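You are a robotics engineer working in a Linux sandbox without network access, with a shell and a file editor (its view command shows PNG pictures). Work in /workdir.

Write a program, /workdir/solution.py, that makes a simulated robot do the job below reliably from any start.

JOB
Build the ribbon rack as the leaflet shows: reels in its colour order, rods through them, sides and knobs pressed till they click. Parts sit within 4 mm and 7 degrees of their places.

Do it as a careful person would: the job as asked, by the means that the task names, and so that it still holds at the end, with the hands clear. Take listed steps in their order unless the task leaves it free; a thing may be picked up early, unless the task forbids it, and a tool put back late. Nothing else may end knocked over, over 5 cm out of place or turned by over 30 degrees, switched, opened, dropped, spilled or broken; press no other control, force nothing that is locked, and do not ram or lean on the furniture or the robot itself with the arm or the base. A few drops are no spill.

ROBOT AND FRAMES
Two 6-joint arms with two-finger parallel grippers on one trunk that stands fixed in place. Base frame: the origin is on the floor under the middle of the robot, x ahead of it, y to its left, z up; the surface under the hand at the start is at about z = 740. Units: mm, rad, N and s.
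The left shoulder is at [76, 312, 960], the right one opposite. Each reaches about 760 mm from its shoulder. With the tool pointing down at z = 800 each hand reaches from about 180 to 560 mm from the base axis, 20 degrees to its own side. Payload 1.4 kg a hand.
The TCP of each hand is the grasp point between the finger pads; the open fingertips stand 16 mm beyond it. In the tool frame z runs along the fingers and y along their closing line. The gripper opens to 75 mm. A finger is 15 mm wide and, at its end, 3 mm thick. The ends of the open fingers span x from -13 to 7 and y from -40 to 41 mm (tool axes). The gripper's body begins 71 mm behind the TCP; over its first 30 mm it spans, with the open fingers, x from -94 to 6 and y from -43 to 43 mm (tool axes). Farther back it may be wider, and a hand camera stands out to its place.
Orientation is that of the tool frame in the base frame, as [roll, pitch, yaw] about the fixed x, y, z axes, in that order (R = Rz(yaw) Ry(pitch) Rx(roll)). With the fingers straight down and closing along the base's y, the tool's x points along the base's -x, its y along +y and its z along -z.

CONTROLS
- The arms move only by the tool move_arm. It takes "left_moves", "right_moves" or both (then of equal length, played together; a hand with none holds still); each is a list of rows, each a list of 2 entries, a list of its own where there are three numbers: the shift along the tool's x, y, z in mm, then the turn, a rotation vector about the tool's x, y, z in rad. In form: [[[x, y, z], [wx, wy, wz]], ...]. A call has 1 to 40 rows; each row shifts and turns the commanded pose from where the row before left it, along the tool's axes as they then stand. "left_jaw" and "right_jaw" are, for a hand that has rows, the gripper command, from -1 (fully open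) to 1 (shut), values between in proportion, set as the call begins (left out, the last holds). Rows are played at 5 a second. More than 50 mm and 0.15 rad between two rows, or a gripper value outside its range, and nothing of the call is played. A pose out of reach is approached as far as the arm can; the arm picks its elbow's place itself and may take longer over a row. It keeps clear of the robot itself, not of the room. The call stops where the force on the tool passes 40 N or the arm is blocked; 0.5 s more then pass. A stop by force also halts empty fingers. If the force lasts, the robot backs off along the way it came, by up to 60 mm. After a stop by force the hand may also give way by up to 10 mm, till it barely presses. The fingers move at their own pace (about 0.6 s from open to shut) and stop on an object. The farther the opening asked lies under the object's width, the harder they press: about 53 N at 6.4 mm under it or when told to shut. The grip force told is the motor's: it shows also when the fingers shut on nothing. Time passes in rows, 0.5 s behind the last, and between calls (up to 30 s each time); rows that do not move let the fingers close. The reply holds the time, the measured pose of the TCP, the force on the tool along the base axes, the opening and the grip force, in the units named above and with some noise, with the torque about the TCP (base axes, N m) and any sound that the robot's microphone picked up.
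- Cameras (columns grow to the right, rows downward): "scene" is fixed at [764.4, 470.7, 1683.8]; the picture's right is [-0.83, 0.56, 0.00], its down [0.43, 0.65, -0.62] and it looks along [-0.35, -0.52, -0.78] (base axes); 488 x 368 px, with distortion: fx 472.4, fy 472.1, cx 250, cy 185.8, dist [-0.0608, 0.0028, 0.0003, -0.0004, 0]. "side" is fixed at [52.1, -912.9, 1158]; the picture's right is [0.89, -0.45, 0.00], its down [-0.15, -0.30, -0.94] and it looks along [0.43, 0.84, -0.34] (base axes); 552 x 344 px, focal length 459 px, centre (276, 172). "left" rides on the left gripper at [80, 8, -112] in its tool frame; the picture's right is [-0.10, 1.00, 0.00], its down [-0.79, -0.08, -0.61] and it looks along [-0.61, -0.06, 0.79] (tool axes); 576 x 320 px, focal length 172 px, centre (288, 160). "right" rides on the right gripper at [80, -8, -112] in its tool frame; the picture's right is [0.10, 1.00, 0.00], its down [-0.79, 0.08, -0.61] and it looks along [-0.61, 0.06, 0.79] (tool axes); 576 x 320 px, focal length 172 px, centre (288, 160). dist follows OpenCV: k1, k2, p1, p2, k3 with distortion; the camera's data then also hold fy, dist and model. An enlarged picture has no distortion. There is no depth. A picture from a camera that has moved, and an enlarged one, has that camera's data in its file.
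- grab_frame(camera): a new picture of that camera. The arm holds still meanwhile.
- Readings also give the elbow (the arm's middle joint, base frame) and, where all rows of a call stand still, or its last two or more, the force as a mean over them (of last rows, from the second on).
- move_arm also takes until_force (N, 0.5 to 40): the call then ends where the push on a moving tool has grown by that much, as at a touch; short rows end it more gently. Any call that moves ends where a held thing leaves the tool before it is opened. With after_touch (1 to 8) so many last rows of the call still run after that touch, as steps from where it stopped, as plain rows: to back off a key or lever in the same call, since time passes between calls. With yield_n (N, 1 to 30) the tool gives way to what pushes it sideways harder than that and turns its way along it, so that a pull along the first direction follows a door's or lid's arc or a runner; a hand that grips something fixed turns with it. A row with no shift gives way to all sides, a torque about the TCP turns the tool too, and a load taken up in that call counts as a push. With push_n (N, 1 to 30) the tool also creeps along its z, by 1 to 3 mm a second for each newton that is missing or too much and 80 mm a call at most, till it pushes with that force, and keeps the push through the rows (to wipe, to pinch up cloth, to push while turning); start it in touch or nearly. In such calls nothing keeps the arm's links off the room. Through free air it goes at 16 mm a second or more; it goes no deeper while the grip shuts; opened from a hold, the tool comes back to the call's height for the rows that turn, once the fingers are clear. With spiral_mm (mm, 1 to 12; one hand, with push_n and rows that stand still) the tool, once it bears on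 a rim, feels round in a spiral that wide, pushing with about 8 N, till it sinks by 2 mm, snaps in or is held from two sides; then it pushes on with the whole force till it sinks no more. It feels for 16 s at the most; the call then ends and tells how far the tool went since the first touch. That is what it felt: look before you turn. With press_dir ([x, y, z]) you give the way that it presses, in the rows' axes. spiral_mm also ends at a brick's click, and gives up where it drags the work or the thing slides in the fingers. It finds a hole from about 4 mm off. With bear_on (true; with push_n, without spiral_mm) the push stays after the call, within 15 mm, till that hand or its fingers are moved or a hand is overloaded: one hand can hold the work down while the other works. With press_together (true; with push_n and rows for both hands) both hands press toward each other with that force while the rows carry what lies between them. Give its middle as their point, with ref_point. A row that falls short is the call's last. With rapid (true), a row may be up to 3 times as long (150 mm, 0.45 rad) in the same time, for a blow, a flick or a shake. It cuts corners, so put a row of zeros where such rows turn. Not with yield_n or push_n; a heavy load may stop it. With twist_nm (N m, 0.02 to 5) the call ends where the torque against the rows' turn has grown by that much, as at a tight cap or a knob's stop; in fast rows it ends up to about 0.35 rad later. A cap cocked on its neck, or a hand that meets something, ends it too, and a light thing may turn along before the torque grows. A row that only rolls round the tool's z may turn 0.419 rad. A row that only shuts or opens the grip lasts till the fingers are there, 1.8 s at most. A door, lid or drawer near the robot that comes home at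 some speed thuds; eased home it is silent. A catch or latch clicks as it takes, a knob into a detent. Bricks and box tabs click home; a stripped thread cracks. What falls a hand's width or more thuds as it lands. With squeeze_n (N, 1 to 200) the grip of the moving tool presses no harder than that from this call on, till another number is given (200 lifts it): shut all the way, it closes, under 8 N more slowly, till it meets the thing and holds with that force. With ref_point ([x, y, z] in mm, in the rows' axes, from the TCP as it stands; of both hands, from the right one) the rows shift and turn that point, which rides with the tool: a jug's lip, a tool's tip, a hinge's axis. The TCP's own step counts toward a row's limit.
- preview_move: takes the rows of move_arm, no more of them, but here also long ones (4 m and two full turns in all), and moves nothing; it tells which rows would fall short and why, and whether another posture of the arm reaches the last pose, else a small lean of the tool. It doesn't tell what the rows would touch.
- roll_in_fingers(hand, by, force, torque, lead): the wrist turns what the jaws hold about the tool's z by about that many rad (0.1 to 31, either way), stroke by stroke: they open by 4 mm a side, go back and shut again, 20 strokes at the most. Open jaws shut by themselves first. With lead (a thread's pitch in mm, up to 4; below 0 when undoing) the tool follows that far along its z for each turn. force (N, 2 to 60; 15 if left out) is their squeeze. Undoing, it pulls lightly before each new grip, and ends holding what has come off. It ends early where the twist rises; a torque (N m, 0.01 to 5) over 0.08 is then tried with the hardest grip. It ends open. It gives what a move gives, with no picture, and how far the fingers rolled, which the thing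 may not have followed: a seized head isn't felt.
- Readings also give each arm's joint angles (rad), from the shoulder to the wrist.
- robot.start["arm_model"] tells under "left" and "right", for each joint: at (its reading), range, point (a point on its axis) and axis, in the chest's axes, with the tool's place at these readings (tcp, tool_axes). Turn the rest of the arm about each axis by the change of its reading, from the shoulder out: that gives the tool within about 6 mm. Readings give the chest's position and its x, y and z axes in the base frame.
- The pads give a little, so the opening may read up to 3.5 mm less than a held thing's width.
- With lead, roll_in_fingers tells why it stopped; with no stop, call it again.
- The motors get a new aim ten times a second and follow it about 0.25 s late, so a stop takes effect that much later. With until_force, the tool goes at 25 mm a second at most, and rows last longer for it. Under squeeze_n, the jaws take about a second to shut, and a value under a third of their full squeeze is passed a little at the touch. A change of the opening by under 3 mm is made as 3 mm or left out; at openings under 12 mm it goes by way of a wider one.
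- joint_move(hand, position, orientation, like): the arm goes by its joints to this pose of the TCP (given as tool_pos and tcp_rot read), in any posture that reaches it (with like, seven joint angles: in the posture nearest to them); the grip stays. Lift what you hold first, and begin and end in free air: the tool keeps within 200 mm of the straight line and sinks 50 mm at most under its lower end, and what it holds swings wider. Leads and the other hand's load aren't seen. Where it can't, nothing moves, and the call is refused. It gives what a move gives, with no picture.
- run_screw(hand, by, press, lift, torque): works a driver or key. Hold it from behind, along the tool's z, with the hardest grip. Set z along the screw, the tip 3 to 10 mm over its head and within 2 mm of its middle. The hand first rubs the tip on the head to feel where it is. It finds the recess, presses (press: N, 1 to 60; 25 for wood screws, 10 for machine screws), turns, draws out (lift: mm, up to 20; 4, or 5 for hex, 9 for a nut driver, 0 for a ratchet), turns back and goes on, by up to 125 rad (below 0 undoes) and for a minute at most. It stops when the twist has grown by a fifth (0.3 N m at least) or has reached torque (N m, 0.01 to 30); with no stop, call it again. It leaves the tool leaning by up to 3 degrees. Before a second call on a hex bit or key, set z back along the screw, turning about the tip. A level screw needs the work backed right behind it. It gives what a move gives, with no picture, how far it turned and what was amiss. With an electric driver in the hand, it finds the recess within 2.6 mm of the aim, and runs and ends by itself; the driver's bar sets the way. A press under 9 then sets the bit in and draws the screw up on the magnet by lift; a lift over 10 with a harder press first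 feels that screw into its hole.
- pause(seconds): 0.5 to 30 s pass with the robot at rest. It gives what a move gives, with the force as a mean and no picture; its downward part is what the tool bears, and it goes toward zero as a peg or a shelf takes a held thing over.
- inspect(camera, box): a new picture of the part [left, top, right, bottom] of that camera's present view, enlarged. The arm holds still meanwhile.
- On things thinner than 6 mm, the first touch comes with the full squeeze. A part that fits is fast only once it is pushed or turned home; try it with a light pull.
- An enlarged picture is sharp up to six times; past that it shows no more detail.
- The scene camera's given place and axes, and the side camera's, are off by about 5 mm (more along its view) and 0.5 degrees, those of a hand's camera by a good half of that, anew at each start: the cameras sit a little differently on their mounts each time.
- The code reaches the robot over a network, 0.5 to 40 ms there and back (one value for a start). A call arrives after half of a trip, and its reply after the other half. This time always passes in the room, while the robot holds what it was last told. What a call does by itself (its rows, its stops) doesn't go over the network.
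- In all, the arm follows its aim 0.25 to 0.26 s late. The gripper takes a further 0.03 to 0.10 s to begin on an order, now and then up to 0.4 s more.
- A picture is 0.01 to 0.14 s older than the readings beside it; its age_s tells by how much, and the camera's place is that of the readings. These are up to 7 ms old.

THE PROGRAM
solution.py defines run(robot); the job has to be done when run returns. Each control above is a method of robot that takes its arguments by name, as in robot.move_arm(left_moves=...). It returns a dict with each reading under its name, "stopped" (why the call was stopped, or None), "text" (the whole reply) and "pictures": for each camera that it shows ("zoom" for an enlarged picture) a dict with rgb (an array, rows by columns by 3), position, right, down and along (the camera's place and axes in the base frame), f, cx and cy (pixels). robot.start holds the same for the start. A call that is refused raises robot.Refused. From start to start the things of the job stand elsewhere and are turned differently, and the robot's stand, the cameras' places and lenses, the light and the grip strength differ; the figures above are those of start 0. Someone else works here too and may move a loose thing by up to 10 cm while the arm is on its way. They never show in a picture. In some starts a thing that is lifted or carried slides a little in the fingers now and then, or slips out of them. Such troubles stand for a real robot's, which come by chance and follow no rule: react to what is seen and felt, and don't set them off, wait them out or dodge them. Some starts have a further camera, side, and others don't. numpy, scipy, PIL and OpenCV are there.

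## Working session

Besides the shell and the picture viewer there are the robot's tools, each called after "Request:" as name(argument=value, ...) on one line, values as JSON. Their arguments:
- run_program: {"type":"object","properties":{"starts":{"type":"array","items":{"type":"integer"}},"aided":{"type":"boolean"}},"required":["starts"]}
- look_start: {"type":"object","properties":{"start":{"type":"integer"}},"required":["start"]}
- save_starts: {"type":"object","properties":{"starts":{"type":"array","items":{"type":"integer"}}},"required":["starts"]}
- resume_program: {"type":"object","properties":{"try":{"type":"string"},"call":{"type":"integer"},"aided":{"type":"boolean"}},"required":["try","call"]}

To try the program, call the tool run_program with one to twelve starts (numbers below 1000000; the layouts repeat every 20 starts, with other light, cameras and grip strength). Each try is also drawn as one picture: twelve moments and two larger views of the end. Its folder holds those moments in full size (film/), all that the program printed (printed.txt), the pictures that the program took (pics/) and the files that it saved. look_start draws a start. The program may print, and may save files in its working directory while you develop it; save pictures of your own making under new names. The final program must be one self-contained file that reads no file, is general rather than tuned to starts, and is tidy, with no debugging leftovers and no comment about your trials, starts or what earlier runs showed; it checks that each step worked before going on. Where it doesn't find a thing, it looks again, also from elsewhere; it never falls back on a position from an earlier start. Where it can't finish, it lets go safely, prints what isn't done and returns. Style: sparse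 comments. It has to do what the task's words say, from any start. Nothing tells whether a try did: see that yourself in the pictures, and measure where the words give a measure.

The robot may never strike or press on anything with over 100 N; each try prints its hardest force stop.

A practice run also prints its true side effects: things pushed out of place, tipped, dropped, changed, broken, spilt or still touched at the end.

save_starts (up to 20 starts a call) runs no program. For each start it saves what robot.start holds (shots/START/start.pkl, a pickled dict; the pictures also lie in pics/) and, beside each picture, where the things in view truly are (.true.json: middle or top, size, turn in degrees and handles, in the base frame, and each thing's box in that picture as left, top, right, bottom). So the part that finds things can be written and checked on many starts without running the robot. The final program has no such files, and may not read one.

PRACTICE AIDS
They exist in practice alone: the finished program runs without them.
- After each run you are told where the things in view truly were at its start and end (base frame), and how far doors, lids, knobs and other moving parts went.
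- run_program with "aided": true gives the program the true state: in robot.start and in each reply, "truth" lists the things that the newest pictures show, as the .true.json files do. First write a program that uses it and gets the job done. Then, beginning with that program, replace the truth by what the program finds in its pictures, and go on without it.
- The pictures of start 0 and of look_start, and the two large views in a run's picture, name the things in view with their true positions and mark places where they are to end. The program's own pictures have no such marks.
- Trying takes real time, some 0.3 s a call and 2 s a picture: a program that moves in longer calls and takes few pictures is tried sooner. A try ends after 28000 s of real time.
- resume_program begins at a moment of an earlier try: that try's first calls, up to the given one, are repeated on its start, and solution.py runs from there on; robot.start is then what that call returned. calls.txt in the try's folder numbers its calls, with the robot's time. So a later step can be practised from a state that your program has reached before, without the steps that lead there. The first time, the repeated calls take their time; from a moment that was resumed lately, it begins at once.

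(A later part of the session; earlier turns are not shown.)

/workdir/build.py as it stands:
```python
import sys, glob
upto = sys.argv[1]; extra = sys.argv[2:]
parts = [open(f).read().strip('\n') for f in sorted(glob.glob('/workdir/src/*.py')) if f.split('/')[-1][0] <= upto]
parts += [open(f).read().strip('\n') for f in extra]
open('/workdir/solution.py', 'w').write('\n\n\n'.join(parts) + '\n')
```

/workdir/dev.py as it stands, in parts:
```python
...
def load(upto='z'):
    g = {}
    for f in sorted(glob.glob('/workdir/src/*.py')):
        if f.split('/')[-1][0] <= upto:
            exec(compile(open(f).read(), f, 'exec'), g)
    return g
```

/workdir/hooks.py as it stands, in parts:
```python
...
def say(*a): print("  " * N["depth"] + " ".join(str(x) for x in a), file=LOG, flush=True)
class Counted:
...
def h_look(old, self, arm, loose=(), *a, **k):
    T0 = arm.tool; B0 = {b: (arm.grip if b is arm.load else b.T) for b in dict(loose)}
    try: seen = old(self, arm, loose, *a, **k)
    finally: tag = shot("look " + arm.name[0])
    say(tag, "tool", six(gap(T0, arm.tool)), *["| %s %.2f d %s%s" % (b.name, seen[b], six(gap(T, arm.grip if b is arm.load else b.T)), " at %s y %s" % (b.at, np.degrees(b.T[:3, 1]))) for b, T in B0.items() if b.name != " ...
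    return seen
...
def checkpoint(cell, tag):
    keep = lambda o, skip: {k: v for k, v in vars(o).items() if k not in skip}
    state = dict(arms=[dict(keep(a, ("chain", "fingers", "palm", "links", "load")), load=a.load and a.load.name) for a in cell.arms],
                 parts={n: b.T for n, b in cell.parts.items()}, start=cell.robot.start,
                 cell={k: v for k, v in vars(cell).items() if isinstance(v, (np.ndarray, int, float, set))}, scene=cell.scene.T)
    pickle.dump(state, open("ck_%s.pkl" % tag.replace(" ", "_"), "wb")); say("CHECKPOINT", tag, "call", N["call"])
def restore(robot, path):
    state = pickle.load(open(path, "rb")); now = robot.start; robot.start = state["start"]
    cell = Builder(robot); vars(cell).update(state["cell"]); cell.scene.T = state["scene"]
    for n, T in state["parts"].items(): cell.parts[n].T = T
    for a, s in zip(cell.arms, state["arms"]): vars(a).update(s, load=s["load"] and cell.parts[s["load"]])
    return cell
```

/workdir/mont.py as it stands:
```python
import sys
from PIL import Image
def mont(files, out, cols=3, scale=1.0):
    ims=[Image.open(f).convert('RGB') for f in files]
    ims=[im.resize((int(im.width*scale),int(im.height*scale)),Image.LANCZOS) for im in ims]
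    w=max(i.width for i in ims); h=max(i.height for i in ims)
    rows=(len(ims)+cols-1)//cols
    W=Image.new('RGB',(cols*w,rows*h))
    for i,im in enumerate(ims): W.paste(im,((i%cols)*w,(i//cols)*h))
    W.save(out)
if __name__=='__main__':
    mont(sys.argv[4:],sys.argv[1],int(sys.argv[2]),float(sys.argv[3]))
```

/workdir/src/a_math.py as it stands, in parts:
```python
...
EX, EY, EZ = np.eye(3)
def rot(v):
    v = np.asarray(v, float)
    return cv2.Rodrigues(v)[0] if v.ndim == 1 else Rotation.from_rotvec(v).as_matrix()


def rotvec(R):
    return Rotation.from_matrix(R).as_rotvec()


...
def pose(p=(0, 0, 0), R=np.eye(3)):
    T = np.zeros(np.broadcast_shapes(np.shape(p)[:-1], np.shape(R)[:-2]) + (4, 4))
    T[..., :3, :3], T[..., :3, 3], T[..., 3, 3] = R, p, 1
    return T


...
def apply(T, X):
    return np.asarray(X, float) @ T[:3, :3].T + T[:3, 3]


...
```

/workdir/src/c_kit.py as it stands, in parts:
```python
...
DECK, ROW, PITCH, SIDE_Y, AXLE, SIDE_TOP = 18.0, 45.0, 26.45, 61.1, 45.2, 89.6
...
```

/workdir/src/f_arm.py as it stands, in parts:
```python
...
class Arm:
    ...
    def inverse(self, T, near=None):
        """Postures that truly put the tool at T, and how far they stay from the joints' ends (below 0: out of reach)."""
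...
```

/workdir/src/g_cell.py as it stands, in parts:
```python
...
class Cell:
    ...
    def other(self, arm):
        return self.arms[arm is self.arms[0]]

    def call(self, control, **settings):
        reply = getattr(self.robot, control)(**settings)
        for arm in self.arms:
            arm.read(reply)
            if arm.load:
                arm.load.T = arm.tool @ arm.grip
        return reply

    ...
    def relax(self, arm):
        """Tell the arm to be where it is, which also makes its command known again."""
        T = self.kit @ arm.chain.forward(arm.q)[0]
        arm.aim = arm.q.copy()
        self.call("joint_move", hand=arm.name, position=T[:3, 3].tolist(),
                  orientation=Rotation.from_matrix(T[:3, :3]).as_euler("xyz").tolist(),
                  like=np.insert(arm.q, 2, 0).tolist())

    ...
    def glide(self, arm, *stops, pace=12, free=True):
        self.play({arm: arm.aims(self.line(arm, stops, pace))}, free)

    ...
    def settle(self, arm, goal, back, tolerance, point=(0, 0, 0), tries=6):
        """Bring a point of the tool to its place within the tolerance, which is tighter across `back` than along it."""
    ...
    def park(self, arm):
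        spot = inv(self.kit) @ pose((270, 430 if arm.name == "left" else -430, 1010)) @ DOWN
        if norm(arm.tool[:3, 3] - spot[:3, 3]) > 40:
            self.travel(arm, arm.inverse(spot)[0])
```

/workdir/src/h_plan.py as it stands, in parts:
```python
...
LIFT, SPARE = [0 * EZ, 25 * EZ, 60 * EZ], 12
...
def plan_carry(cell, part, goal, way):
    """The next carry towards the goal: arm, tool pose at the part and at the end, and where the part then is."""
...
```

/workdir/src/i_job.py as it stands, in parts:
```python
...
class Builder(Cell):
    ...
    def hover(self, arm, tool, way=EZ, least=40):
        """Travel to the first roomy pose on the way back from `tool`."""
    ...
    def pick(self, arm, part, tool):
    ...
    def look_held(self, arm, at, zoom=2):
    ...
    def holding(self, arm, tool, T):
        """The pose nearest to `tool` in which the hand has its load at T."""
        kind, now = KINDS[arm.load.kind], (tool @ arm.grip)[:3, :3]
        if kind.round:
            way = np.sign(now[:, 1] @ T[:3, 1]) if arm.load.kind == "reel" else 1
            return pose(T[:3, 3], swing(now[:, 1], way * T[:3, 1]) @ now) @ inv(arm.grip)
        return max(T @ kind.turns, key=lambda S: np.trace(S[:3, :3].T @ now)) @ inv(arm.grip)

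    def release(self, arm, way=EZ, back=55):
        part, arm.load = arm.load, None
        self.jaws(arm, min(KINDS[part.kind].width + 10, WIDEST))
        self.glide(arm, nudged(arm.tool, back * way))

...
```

```bash
cd /workdir
grep -E "CHECKPOINT|^#" runs/013_start0/log.txt | cut -c1-150 | tr '\n' ';'; echo; grep -B1 "release" runs/013_start0/log.txt | grep look | sed 's/.*] | \([a-z]* 0\.[0-9]*\) d.*at \(\[[^]]*\] y \[[^]]*\]\) | base.*at/\1 \2 base/' | cut -c1-200; grep "look" runs/013_start0/log.txt | awk '{print $5}' | sort | head -3; tail -3 runs/013_start0/calls.txt; head -3 runs/013_start0/calls.txt
```

```text
#23 pick right teal;#33 set_reel right;CHECKPOINT teal call 47;#47 pick right blue;#57 set_reel right;CHECKPOINT blue call 70;#70 pick right purple;#80 set_reel right;CHECKPOINT purple call 92;#92 pick right pink;#103 set_reel right;CHECKPOINT pink call 116;#116 pick right red;#127 set_reel right;CHECKPOINT red call 139;#139 pick right orange;#150 set_reel right;CHECKPOINT orange call 163;#163 pick right yellow;#173 set_reel right;CHECKPOINT yellow call 186;#186 pick right green;#196 set_reel right;CHECKPOINT green call 209;CHECKPOINT reels call 210;
teal 0.77 [45.0 39.1 47.5] y [ 0.1 57.3  0.6] base [-0.9  0.1  0.0] y [ 0.1 57.3  0.0]
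blue 0.83 [45.7 13.8 45.0] y [ -0.4 -57.3  -0.7] base [-0.4  1.3 -0.0] y [ 0.3 57.3 -0.0]
  look r p24 ag 0.80 tool [ 0.1  0.3 -0.0] [-0.1 -0.1 -0.1] | purple 0.77 d [ 0.5 -0.0 -0.6] [-0.0 -0.1 -0.1] at [ 45.9 -13.1  47.0] y [ -0.4 -57.3   0.3]
  look r p32 ag 0.72 tool [0.9 0.4 0.5] [ 0.0 -0.2 -0.1] | pink 0.60 d [ 0.4  0.0 -0.3] [-0.0 -0.1 -0.0] at [ 44.7 -37.7  46.5] y [  0.2 -57.3  -0.3]
red 0.76 [-45.7  40.0  45.5] y [ 0.6 57.3 -0.1] base [-1.2  0.6 -0.0] y [ 0.5 57.3  0.0]
  look r p48 ag 0.67 tool [-0.7  0.6 -1.4] [-0.5 -0.3 -0.0] | orange 0.79 d [-0.2  0.0  0.3] [ 0.0  0.1 -0.0] at [-46.4  13.6  47.9] y [-0.2 57.3 -0.6]
  look r p56 ag 0.60 tool [ 0.1 -0.1  0.1] [-0.2 -0.2  0.0] | yellow 0.69 d [ 0.1 -0.0 -0.2] [ 0.0 -0.8  0.0] at [-46.6 -13.2  45.6] y [-0.3 57.3  0.8]
  look r p64 ag 0.58 tool [-0.9  1.2  0.3] [-0.5  0.0 -0.4] | green 0.74 d [ 0.2  0.0 -0.4] [ 0.0 -0.1  0.0] at [-45.8 -38.4  47.0] y [  0.3 -57.3   0.9]
0.58
0.58
0.59
208 372.2 s move_arm
209 374.3 s move_arm
210 379.9 s move_arm
1 1.5 s joint_move
2 3.1 s move_arm
3 3.8 s joint_move
```

View /workdir/runs/013_start0/film.png

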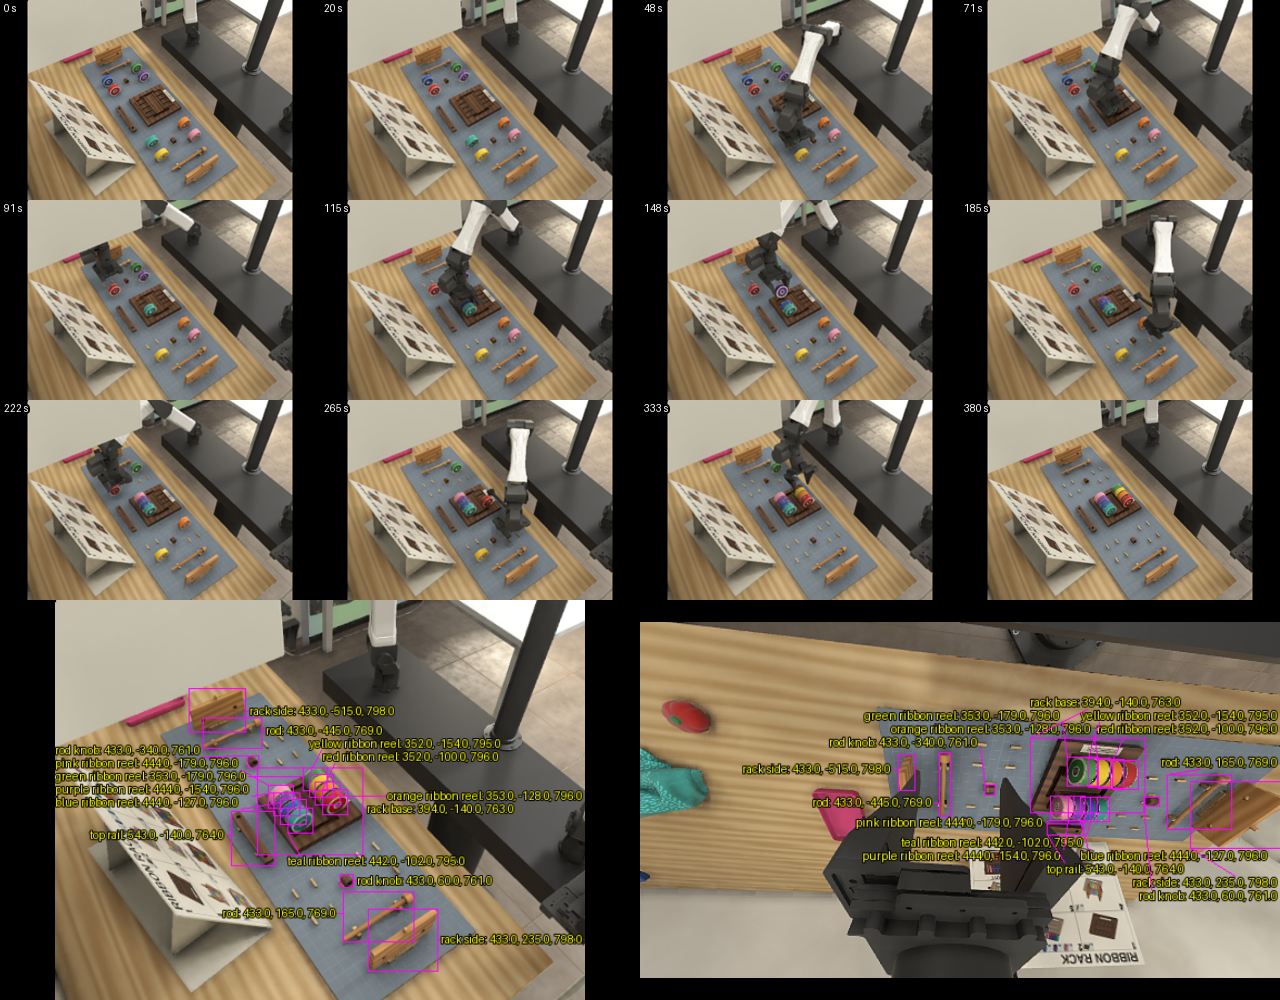

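```bash
cd /workdir && cat > x8.py <<'E'
def run(robot):
    c = restore(Counted(robot), "/workdir/runs/013_start0/ck_reels.pkl"); t0 = time.time(); N["call"] = 210
    try:
        for n, g in (("left side", 1), ("right side", -1)):
            part, place = c.parts[n], pose((0, g * SIDE_Y, DECK))
            arm, A, B, T = plan_carry(c, part, c.base.T @ place, LIFT)
            c.park(c.other(arm)); c.pick(arm, part, A)
            say("tool z", B[:3, 2], "q", arm.inverse(B)[0] * 10)
            goal = lambda h: c.holding(arm, B, c.base.T @ place @ pose((0, 0, h)))
            c.hover(arm, goal(0), least=50)
            c.look_held(arm, part.at - 25 * EZ, 1)
            c.glide(arm, goal(18), pace=8)
            c.look_held(arm, part.at - 12 * EZ, 1)
            c.settle(arm, goal(16), 10 * EZ, 0.8, apply(arm.grip, (0, 0, -12)))
            c.look_held(arm, part.at - 12 * EZ, 2)
            checkpoint(c, n + " over")
            r = c.call("move_arm", **{arm.name + "_moves": [[[0, 0, 0], [0, 0, 0]]] * 3}, push_n=20, spiral_mm=5, press_dir=(-arm.read_pose[2, :3]).tolist())
            say("t", r["t"], "F", arm.force, "at", part.at)
            c.look_held(arm, part.at, 1)
            c.relax(arm)
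            c.look_held(arm, part.at, 1)
            c.release(arm)
        for a in c.arms: c.park(a)
    except Exception: traceback.print_exc(); say(traceback.format_exc())
    print("took", round(time.time() - t0), {k: round(v) for k, v in SPENT.items()}, N["t"], N["call"])
E
sed -i 's/" at %s y %s" % (b.at, np.degrees(b.T\[:3, 1\])))/" at %s r %s" % (b.at, lean(b)))/' hooks.py
cat >> hooks.py <<'E'
def lean(b):
    R = b.T[:3, :3]
    if b.kind in ("reel", "rod", "knob"): return np.degrees(np.arcsin(np.clip(R[:, 1] * np.sign(R[1, 1]), -1, 1)))[[2, 0]] * (1, -1)
    return np.degrees(rotvec(R if R[0, 0] > 0 else R @ rot(np.pi * EZ)))
E
python3 build.py i hooks.py x8.py
```

```text
(no output)
```

Request:
resume_program(try="013_start0", call=210, aided=true)

```text
start 0: the program ran to its end; ended at 506 s after 56 calls; force stops 0; side effects: none; picture: runs/014_start0/film.png
truly, at the start (base frame, mm): rod middle [433.0, 165.0, 769.0], turned -90.0 degrees; rod middle [433.0, -445.0, 769.0], turned -90.0 degrees; red ribbon reel middle [513.0, -305.0, 777.0], turned 180.0 degrees; orange ribbon reel middle [353.0, 25.0, 777.0], turned 180.0 degrees; yellow ribbon reel middle [513.0, 95.0, 777.0], turned 180.0 degrees; green ribbon reel middle [353.0, -375.0, 777.0], turned 180.0 degrees; teal ribbon reel middle [513.0, 25.0, 777.0], turned 180.0 degrees; blue ribbon reel middle [513.0, -375.0, 777.0], turned 180.0 degrees; purple ribbon reel middle [353.0, -305.0, 777.0], turned 180.0 degrees; pink ribbon reel middle [353.0, 95.0, 777.0], turned 180.0 degrees; top rail middle [543.0, -140.0, 764.0], turned -90.0 degrees; rack side middle [433.0, 235.0, 798.0], turned -90.0 degrees; rod knob middle [433.0, 60.0, 761.0], turned 0.0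 degrees; rack side middle [433.0, -515.0, 798.0], turned -90.0 degrees; rod knob middle [433.0, -340.0, 761.0], turned 0.0 degrees; rack base middle [394.0, -140.0, 763.0], turned -90.0 degrees
truly, at the end (base frame, mm): rod middle [433.0, 165.0, 769.0], turned -90.0 degrees; rod middle [433.0, -445.0, 769.0], turned -90.0 degrees; red ribbon reel middle [355.0, -101.0, 796.0], turned -1.0 degrees; orange ribbon reel middle [354.0, -128.0, 796.0], turned 0.0 degrees; yellow ribbon reel middle [354.0, -154.0, 796.0], turned 180.0 degrees; green ribbon reel middle [354.0, -179.0, 795.0], turned 0.0 degrees; teal ribbon reel middle [444.0, -102.0, 795.0], turned 180.0 degrees; blue ribbon reel middle [445.0, -127.0, 796.0], turned 0.0 degrees; purple ribbon reel middle [445.0, -154.0, 796.0], turned 0.0 degrees; pink ribbon reel middle [445.0, -179.0, 795.0], turned 1.0 degrees; top rail middle [543.0, -140.0, 764.0], turned -90.0 degrees; rack side middle [396.0, -79.0, 811.0], turned -90.0 degrees; rod knob middle [433.0, 60.0, 761.0], turned 0.0 degrees; rack side middle [400.0, -197.0, 814.0], turned -90.0 degrees; rod knob middle [433.0, -340.0, 761.0], turned 0.0 degrees; rack base middle [396.0, -140.0, 763.0], turned -90.0 degrees
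took 306 {'move_arm': 284, 'grab_frame': 4, 'inspect': 2, 'joint_move': 9} 505.7 266
```

```bash
cd /workdir && cut -c1-420 runs/014_start0/log.txt
```

```text
#210 pick left left side
  jaws l (23.7,) 24.0
  look l p1 ag 0.79 tool [-1.5 -0.6  0.4] [-0.1 -0.2 -0.1] | left side 0.60 d [-1.6 -0.0 -0.0] [ 0.1 -0.7  0.1] at [ 33.4 375.0  12.5] r [ 0.1 -0.7  0.1]
  glide x1 miss [0.5 0.9 1.0] [ 0.1 -0.2 -0.1] F [1.0 0.6 3.2]
  look l p2 ag 0.68 tool [0.3 0.4 0.1] [ 0.2  0.1 -0.2] | left side 0.51 d [-0.8  0.1  0.1] [-0.5  0.2 -0.7] at [ 32.6 375.0  12.6] r [-0.3 -0.5 -0.6]
  settle x0 miss [1.4 0.7 0.9] [ 0.7 -0.3  0.4] F [1.0 0.6 3.2]
  glide x1 miss [ 1.3 -0.0  1.0] [ 0.2 -0.4 -0.1] F [ 0.1 -1.7  3.9]
  settle x0 miss [ 1.3 -0.0  2.0] [ 0.2 -0.4 -0.1] F [ 0.1 -1.7  3.9]
  jaws l (0, 200) 11.3
  jaws l (0, 200) 11.3
  look l p3 ag 0.67 tool [-0.4 -0.3  0.4] [-0.4  0.1 -0.2] | left side 0.53 d [ 3.7 -1.1  0.1] [-0.1 -0.1 -0.6] at [ 36.3 373.9  12.7] r [-0.5 -0.6 -1.2]
  glide x1 miss [-6.1  1.3 -5.3] [ 0.1  1.3 -0.2] F [-0.5 -0.9 -6.7]
tool z [ 0.4  0.0 -0.9] q [ 8.9  9.1 11.2  8.7 19.2  8.2]
look l p4 ag 0.70 tool [-2.9  2.2 -3.3] [ 0.7 -0.3  0.0] | left side 0.51 d [ 0.2  0.0 -0.1] [-0.1  0.5 -0.3] at [ -5.3  64.4 101.1] r [0.7 0.2 0.7] | base 0.87 d [0.6 0.1 0.0] [ 0.0 -0.0 -0.2] at [-1.3  0.6 -0.0] r [ 0.0 -0.0  0.2]
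glide x1 miss [ 0.4 -0.2  1.9] [-0.1  0.1 -0.5] F [-0.6 -1.8  3.7]
look l p5 ag 0.65 tool [ 0.8 -0.1  0.4] [-0.1 -0.0 -0.2] | left side 0.58 d [ 0.0  0.0 -0.2] [ 0.0  0.8 -0.4] at [-0.5 61.2 38.4] r [-0.3  0.9 -0.1] | base 0.50 d [ 0.6 -0.3 -0.0] [ 0.0  0.0 -0.1] at [-0.7  0.3 -0.0] r [ 0.0 -0.0  0.1]
settle x6 miss [1.0 0.2 0.2] [-0.2  0.2 -0.1] F [-0.2 -1.9  3.9]
look l p6 ag 0.68 tool [ 0.0  1.1 -0.9] [-0.2 -0.0 -0.4] | left side 0.48 d [0.2 0.8 0.7] [-0.1 -2.1 -0.2] at [ 0.1 63.2 32.6] r [-0.3 -1.9 -0.1] | base 0.74 d [-0.9  0.4 -0.0] [ 0.0 -0.0 -0.3] at [-1.6  0.8 -0.0] r [ 0.0 -0.0 -0.2]
CHECKPOINT left side over call 231
#232 move_arm the left tool went since the first touch: [-0.6, -1.0, -1.2]
t 434.2 F [-10.7  12.8   7.2] at [ 2.8 61.4 28.3]
look l p7 ag 0.59 tool [-1.8 -0.4  2.5] [ 0.2 -0.4 -0.3] | left side 0.53 d [ 0.2  0.0 -0.0] [-0.0 -0.3 -0.1] at [ 1.2 61.2 30.7] r [-0.2 -3.7 -0.5] | base 0.55 d [ 0.5 -0.2  0.0] [-0.0  0.0 -0.3] at [-1.2  0.6 -0.0] r [ 0.0 -0.0 -0.6]
look l p8 ag 0.60 tool [-0.2  0.0 -0.5] [-0.0  0.1  0.0] | left side 0.59 d [ 0.1  0.0 -0.1] [ 0.0  0.0 -0.0] at [ 1.0 61.4 31.3] r [-0.2 -3.8 -0.5]
#235 release left
  jaws l (21.7,) 21.3
  glide x1 miss [ 0.7  0.3 -3.2] [0.3 0.2 0.1] F [-0.1  0.1 -5.7]
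#238 pick right right side
  jaws r (23.7,) 23.5
  look r p9 ag 0.64 tool [ 0.6 -0.2  0.3] [ 0.9 -0.8  0.1] | right side 0.60 d [-0.1 -0.6  0.0] [0.2 0.0 0.9] at [  34.9 -375.6   12.5] r [0.2 0.0 0.9]
  glide x1 miss [0.7 1.7 0.1] [ 0.1 -0.0  0.2] F [-4.5  2.3  1.7]
  look r p10 ag 0.62 tool [ 0.3  0.2 -0.9] [ 0.1  0.1 -0.1] | right side 0.49 d [-1.5  0.2  0.0] [ 0.2 -0.6 -0.2] at [  33.5 -375.5   12.6] r [ 0.3 -0.6  0.7]
  settle x1 miss [ 1.1 -0.0 -1.5] [0.3 0.3 0.1] F [ 0.9 -1.7  2.7]
  glide x1 miss [ 0.9 -0.5  3.1] [-0.5 -0.3  0.0] F [0.6 1.5 3.0]
  settle x1 miss [ 0.2  0.4 -0.2] [ 0.0 -0.0 -0.3] F [-1.2  2.6  3.5]
  jaws r (0, 200) 11.3
  jaws r (0, 200) 11.3
  look r p11 ag 0.65 tool [0.4 0.3 0.0] [ 0.3 -0.1 -0.1] | right side 0.53 d [-0.3  0.5 -0.0] [-0.1 -0.6 -0.8] at [  33.2 -375.0   12.5] r [ 0.3 -1.2 -0.1]
  glide x1 miss [-0.5 -0.0 -8.2] [ 0.3  1.2 -0.2] F [ 1.6 -0.1 -6.2]
tool z [ 0.0  0.0 -1.0] q [ 2.5  5.8 16.9  8.6 15.4  2.5]
look r p12 ag 0.63 tool [-0.9  0.5 -0.0] [-0.1 -0.1 -0.0] | right side 0.68 d [ 0.2 -0.0  0.1] [-0.2 -0.4  0.1] at [ -4.5 -56.6 101.9] r [ 0.2 -0.2 -0.5] | base 0.82 d [ 0.7 -0.6  0.0] [0.0 0.0 0.3] at [-0.3 -0.1 -0.0] r [ 0.0 -0.0 -0.4]
glide x1 miss [ 1.2 -0.0  0.6] [-0.4 -0.2 -0.4] F [0.2 1.1 2.8]
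look r p13 ag 0.57 tool [0.6 0.2 0.2] [ 0.1 -0.1 -0.0] | right side 0.61 d [ 0.2  0.0 -0.2] [ 0.1 -0.2  0.1] at [  1.3 -61.3  37.0] r [-0.4 -0.5 -0.9] | base 0.76 d [ 0.4 -0.1  0.0] [-0.0  0.0  0.1] at [ 0.2 -0.2 -0.0] r [ 0.0 -0.0 -0.3]
settle x4 miss [-0.1 -0.4 -0.1] [-0.2  0.0  0.3] F [-0.6  0.5  3.2]
look r p14 ag 0.56 tool [-1.2 -1.3  0.4] [ 0.3 -0.1  0.3] | right side 0.53 d [ 0.2 -1.3  1.1] [1.1 0.5 0.0] at [ -1.5 -64.1  33.2] r [-1.0  0.4  0.3] | base 0.65 d [-1.1 -0.1  0.0] [ 0.0 -0.0  0.6] at [-0.9 -0.2 -0.0] r [ 0.0 -0.0  0.3]
CHECKPOINT right side over call 259
#260 move_arm the right tool went since the first touch: [-1.2, -2.2, -1.0]
t 497.2 F [ 6.1  0.5 10.7] at [ -3.0 -64.1  29.1]
look r p15 ag 0.55 tool [ 0.3 -0.7  0.5] [-0.1  0.1 -0.4] | right side 0.63 d [ 0.0 -0.0  0.2] [-0.2  0.5 -0.3] at [ -2.8 -64.8  29.4] r [-0.0  2.1  0.7] | base 0.76 d [ 1.2 -0.0  0.0] [-0.0  0.0 -0.3] at [ 0.3 -0.3 -0.0] r [ 0.0 -0.0  0.1]
look r p16 ag 0.56 tool [ 0.6  0.0 -0.2] [-0.1 -0.0 -0.1] | right side 0.55 d [0.2 0.0 0.1] [-0.0  0.1 -0.1] at [ -3.0 -65.0  29.8] r [-0.0  2.4  0.7]
#263 release right
  jaws r (21.7,) 21.3
  glide x1 miss [-0.1  0.3 -1.6] [-0.1  0.2  0.1] F [ 0.3  0.6 -5.1]
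```

```bash
cd /workdir
python3 mont.py v/a.png 2 0.7 runs/014_start0/ov/002.jpg runs/014_start0/ov/004.jpg runs/014_start0/ov/005.jpg runs/014_start0/ov/006.jpg runs/014_start0/ov/013.jpg runs/014_start0/ov/014.jpg
```

```text
(no output)
```

View /workdir/v/a.png

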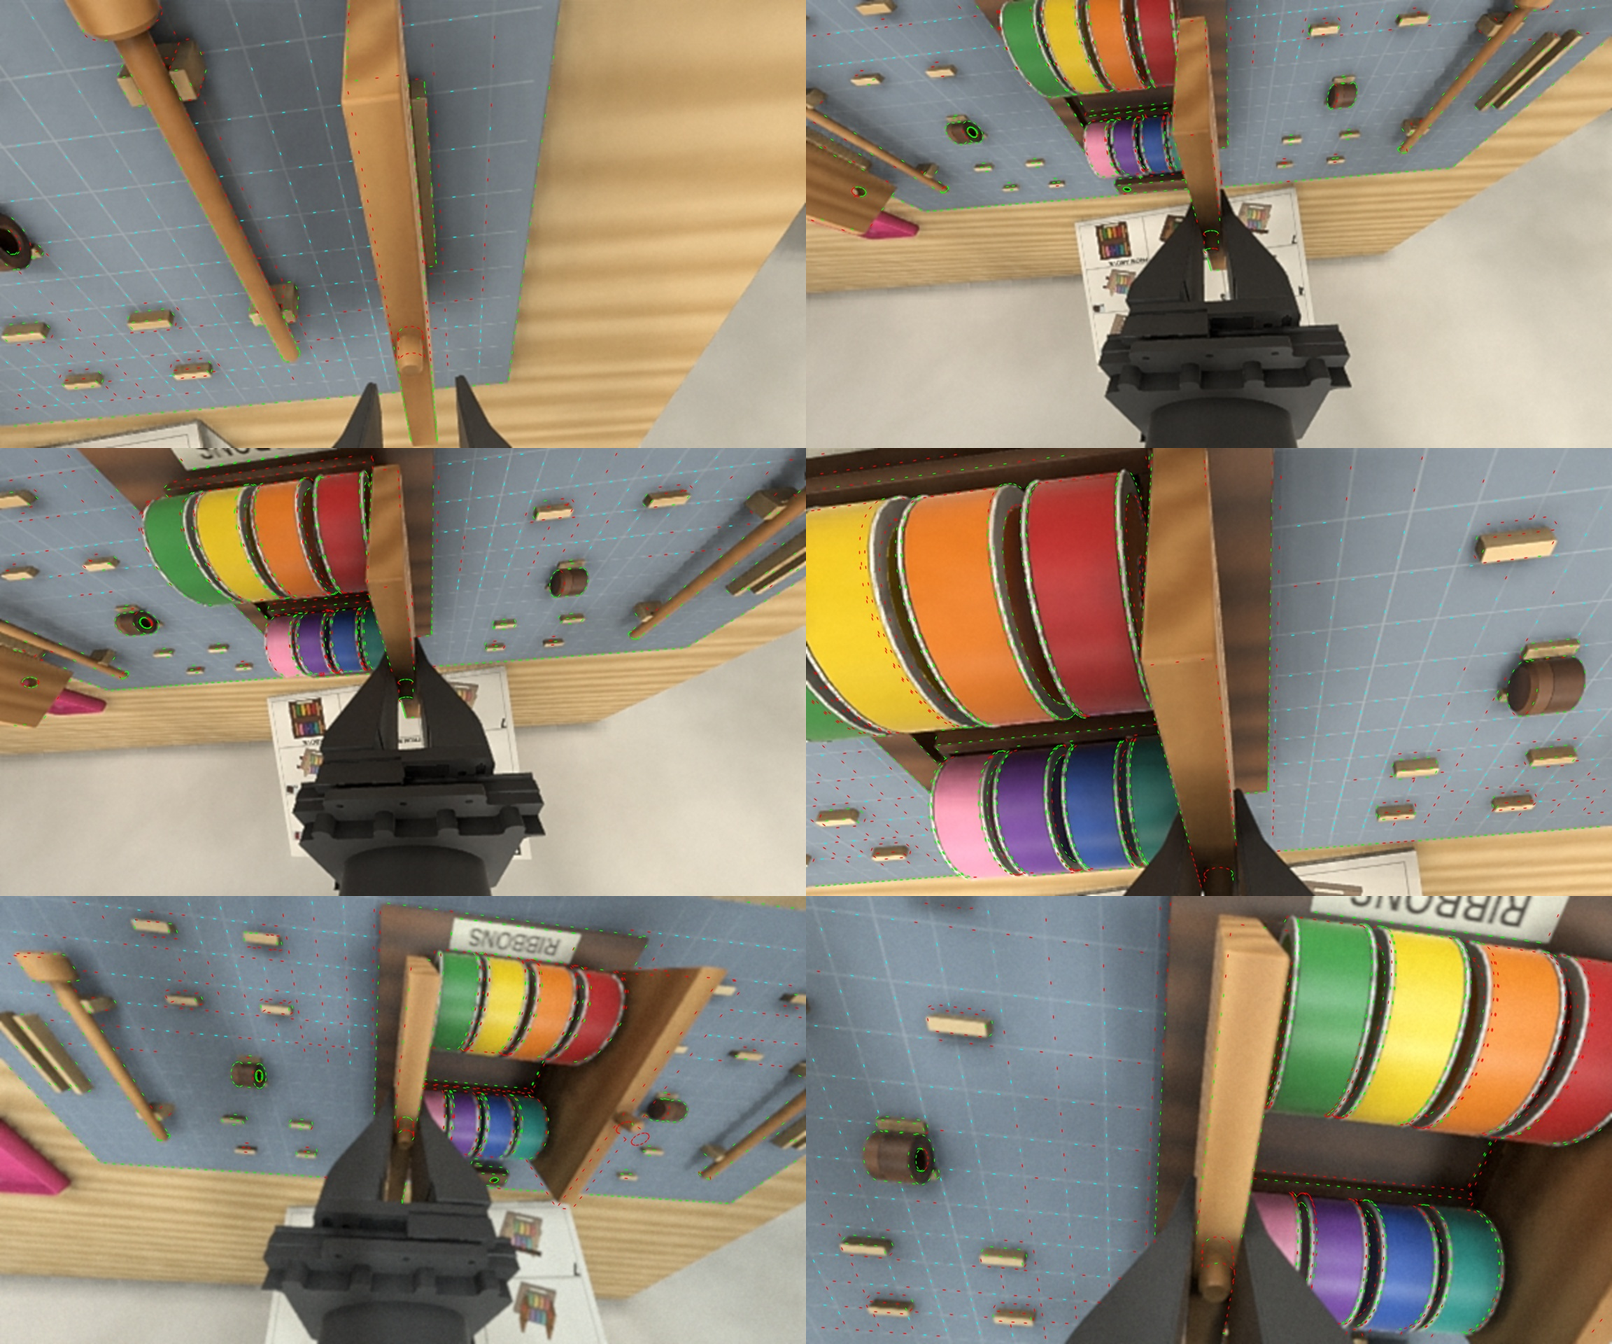

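```bash
cd /workdir && ls runs/014_start0/film | tr '\n' ' '; python3 - <<'E'
import pickle, numpy as np, glob
np.set_printoptions(suppress=True, precision=2, linewidth=200)
for s in range(20):
    d = pickle.load(open(f'shots/{s}/start.pkl','rb'))
    p = d['pictures']['scene']
    print(s, np.round(p['position']), np.array(p['along']), round(p['f']), p['rgb'].shape[:2], 'side' in d['pictures'] and np.round(d['pictures']['side']['position']), d['pictures']['left']['f'], d['pictures']['left']['rgb'].shape[:2])
E
python3 -c "
import cv2
im=cv2.imread('/workdir/runs/014_start0/film.png'); print(im.shape); cv2.imwrite('/workdir/v/a.png', im[600:])"
```

```text
00_0s.png 01_27s.png 02_48s.png 03_78s.png 04_106s.png 05_129s.png 06_174s.png 07_206s.png 08_265s.png 09_333s.png 10_403s.png 11_506s.png 0 [ 764.  471. 1684.] [-0.35 -0.52 -0.78] 472 (368, 488) [  52. -913. 1158.] 171.6 (320, 576)
1 [ 601. -645. 1589.] [-0.18  0.54 -0.82] 331 (368, 488) [  49.  630. 1147.] 171.6 (320, 576)
2 [ 617.  492. 1893.] [-0.23 -0.48 -0.85] 472 (368, 488) [ -529. -1441.  1526.] 171.6 (320, 576)
3 [ 579. -765. 1490.] [-0.19  0.66 -0.73] 358 (368, 488) [ -159. -1184.  1262.] 171.6 (320, 576)
4 [ 838. -684. 1393.] [-0.44  0.64 -0.63] 401 (368, 488) [  -18. -1194.  1184.] 171.6 (320, 576)
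5 [ 586. -636. 1604.] [-0.2   0.51 -0.84] 340 (368, 488) [   34. -1278.  1178.] 171.6 (320, 576)
6 [ 831. -891. 1734.] [-0.34  0.61 -0.72] 472 (368, 488) [ 266. -300. 1744.] 171.6 (320, 576)
7 [ 721. -551. 1539.] [-0.42  0.48 -0.77] 364 (368, 488) [ -205. -1169.  1156.] 171.6 (320, 576)
8 [ 498.  457. 1554.] [-0.13 -0.56 -0.82] 415 (368, 488) [ -284. -1074.  1289.] 171.6 (320, 576)
9 [  505. -1006.  1811.] [-0.12  0.63 -0.77] 472 (368, 488) [   99. -1009.  1090.] 171.6 (320, 576)
10 [ -88. -712. 1489.] [ 0.43  0.55 -0.71] 414 (368, 488) [ -166. -1277.  1167.] 171.6 (320, 576)
11 [ 548. -720. 1528.] [-0.22  0.6  -0.77] 354 (368, 488) [ -222. -1191.  1245.] 171.6 (320, 576)
12 [-213.  302. 1362.] [ 0.69 -0.48 -0.54] 472 (368, 488) [ -78. -844. 1111.] 171.6 (320, 576)
13 [ 717. -701. 1487.] [-0.35  0.59 -0.73] 366 (368, 488) [-988. 1328. 1635.] 171.6 (320, 576)
14 [-118.  190. 1569.] [ 0.51 -0.38 -0.78] 472 (368, 488) [ -70. -912. 1195.] 171.6 (320, 576)
15 [ 644.  448. 1525.] [-0.27 -0.55 -0.79] 404 (368, 488) [-150. -779. 1123.] 171.6 (320, 576)
16 [ 573. -688. 1570.] [-0.2   0.56 -0.81] 345 (368, 488) [ -79. -840. 1224.] 171.6 (320, 576)
17 [ 305. -640. 1619.] [ 0.18  0.52 -0.83] 354 (368, 488) [ -293. -1062.  1142.] 171.6 (320, 576)
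18 [ 539. -533. 1621.] [-0.17  0.49 -0.85] 336 (368, 488) [  130. -1204.  1180.] 171.6 (320, 576)
19 [  718. -1044.  1620.] [-0.21  0.76 -0.62] 472 (368, 488) [ -64. -790. 1088.] 171.6 (320, 576)
(1000, 1280, 3)
```

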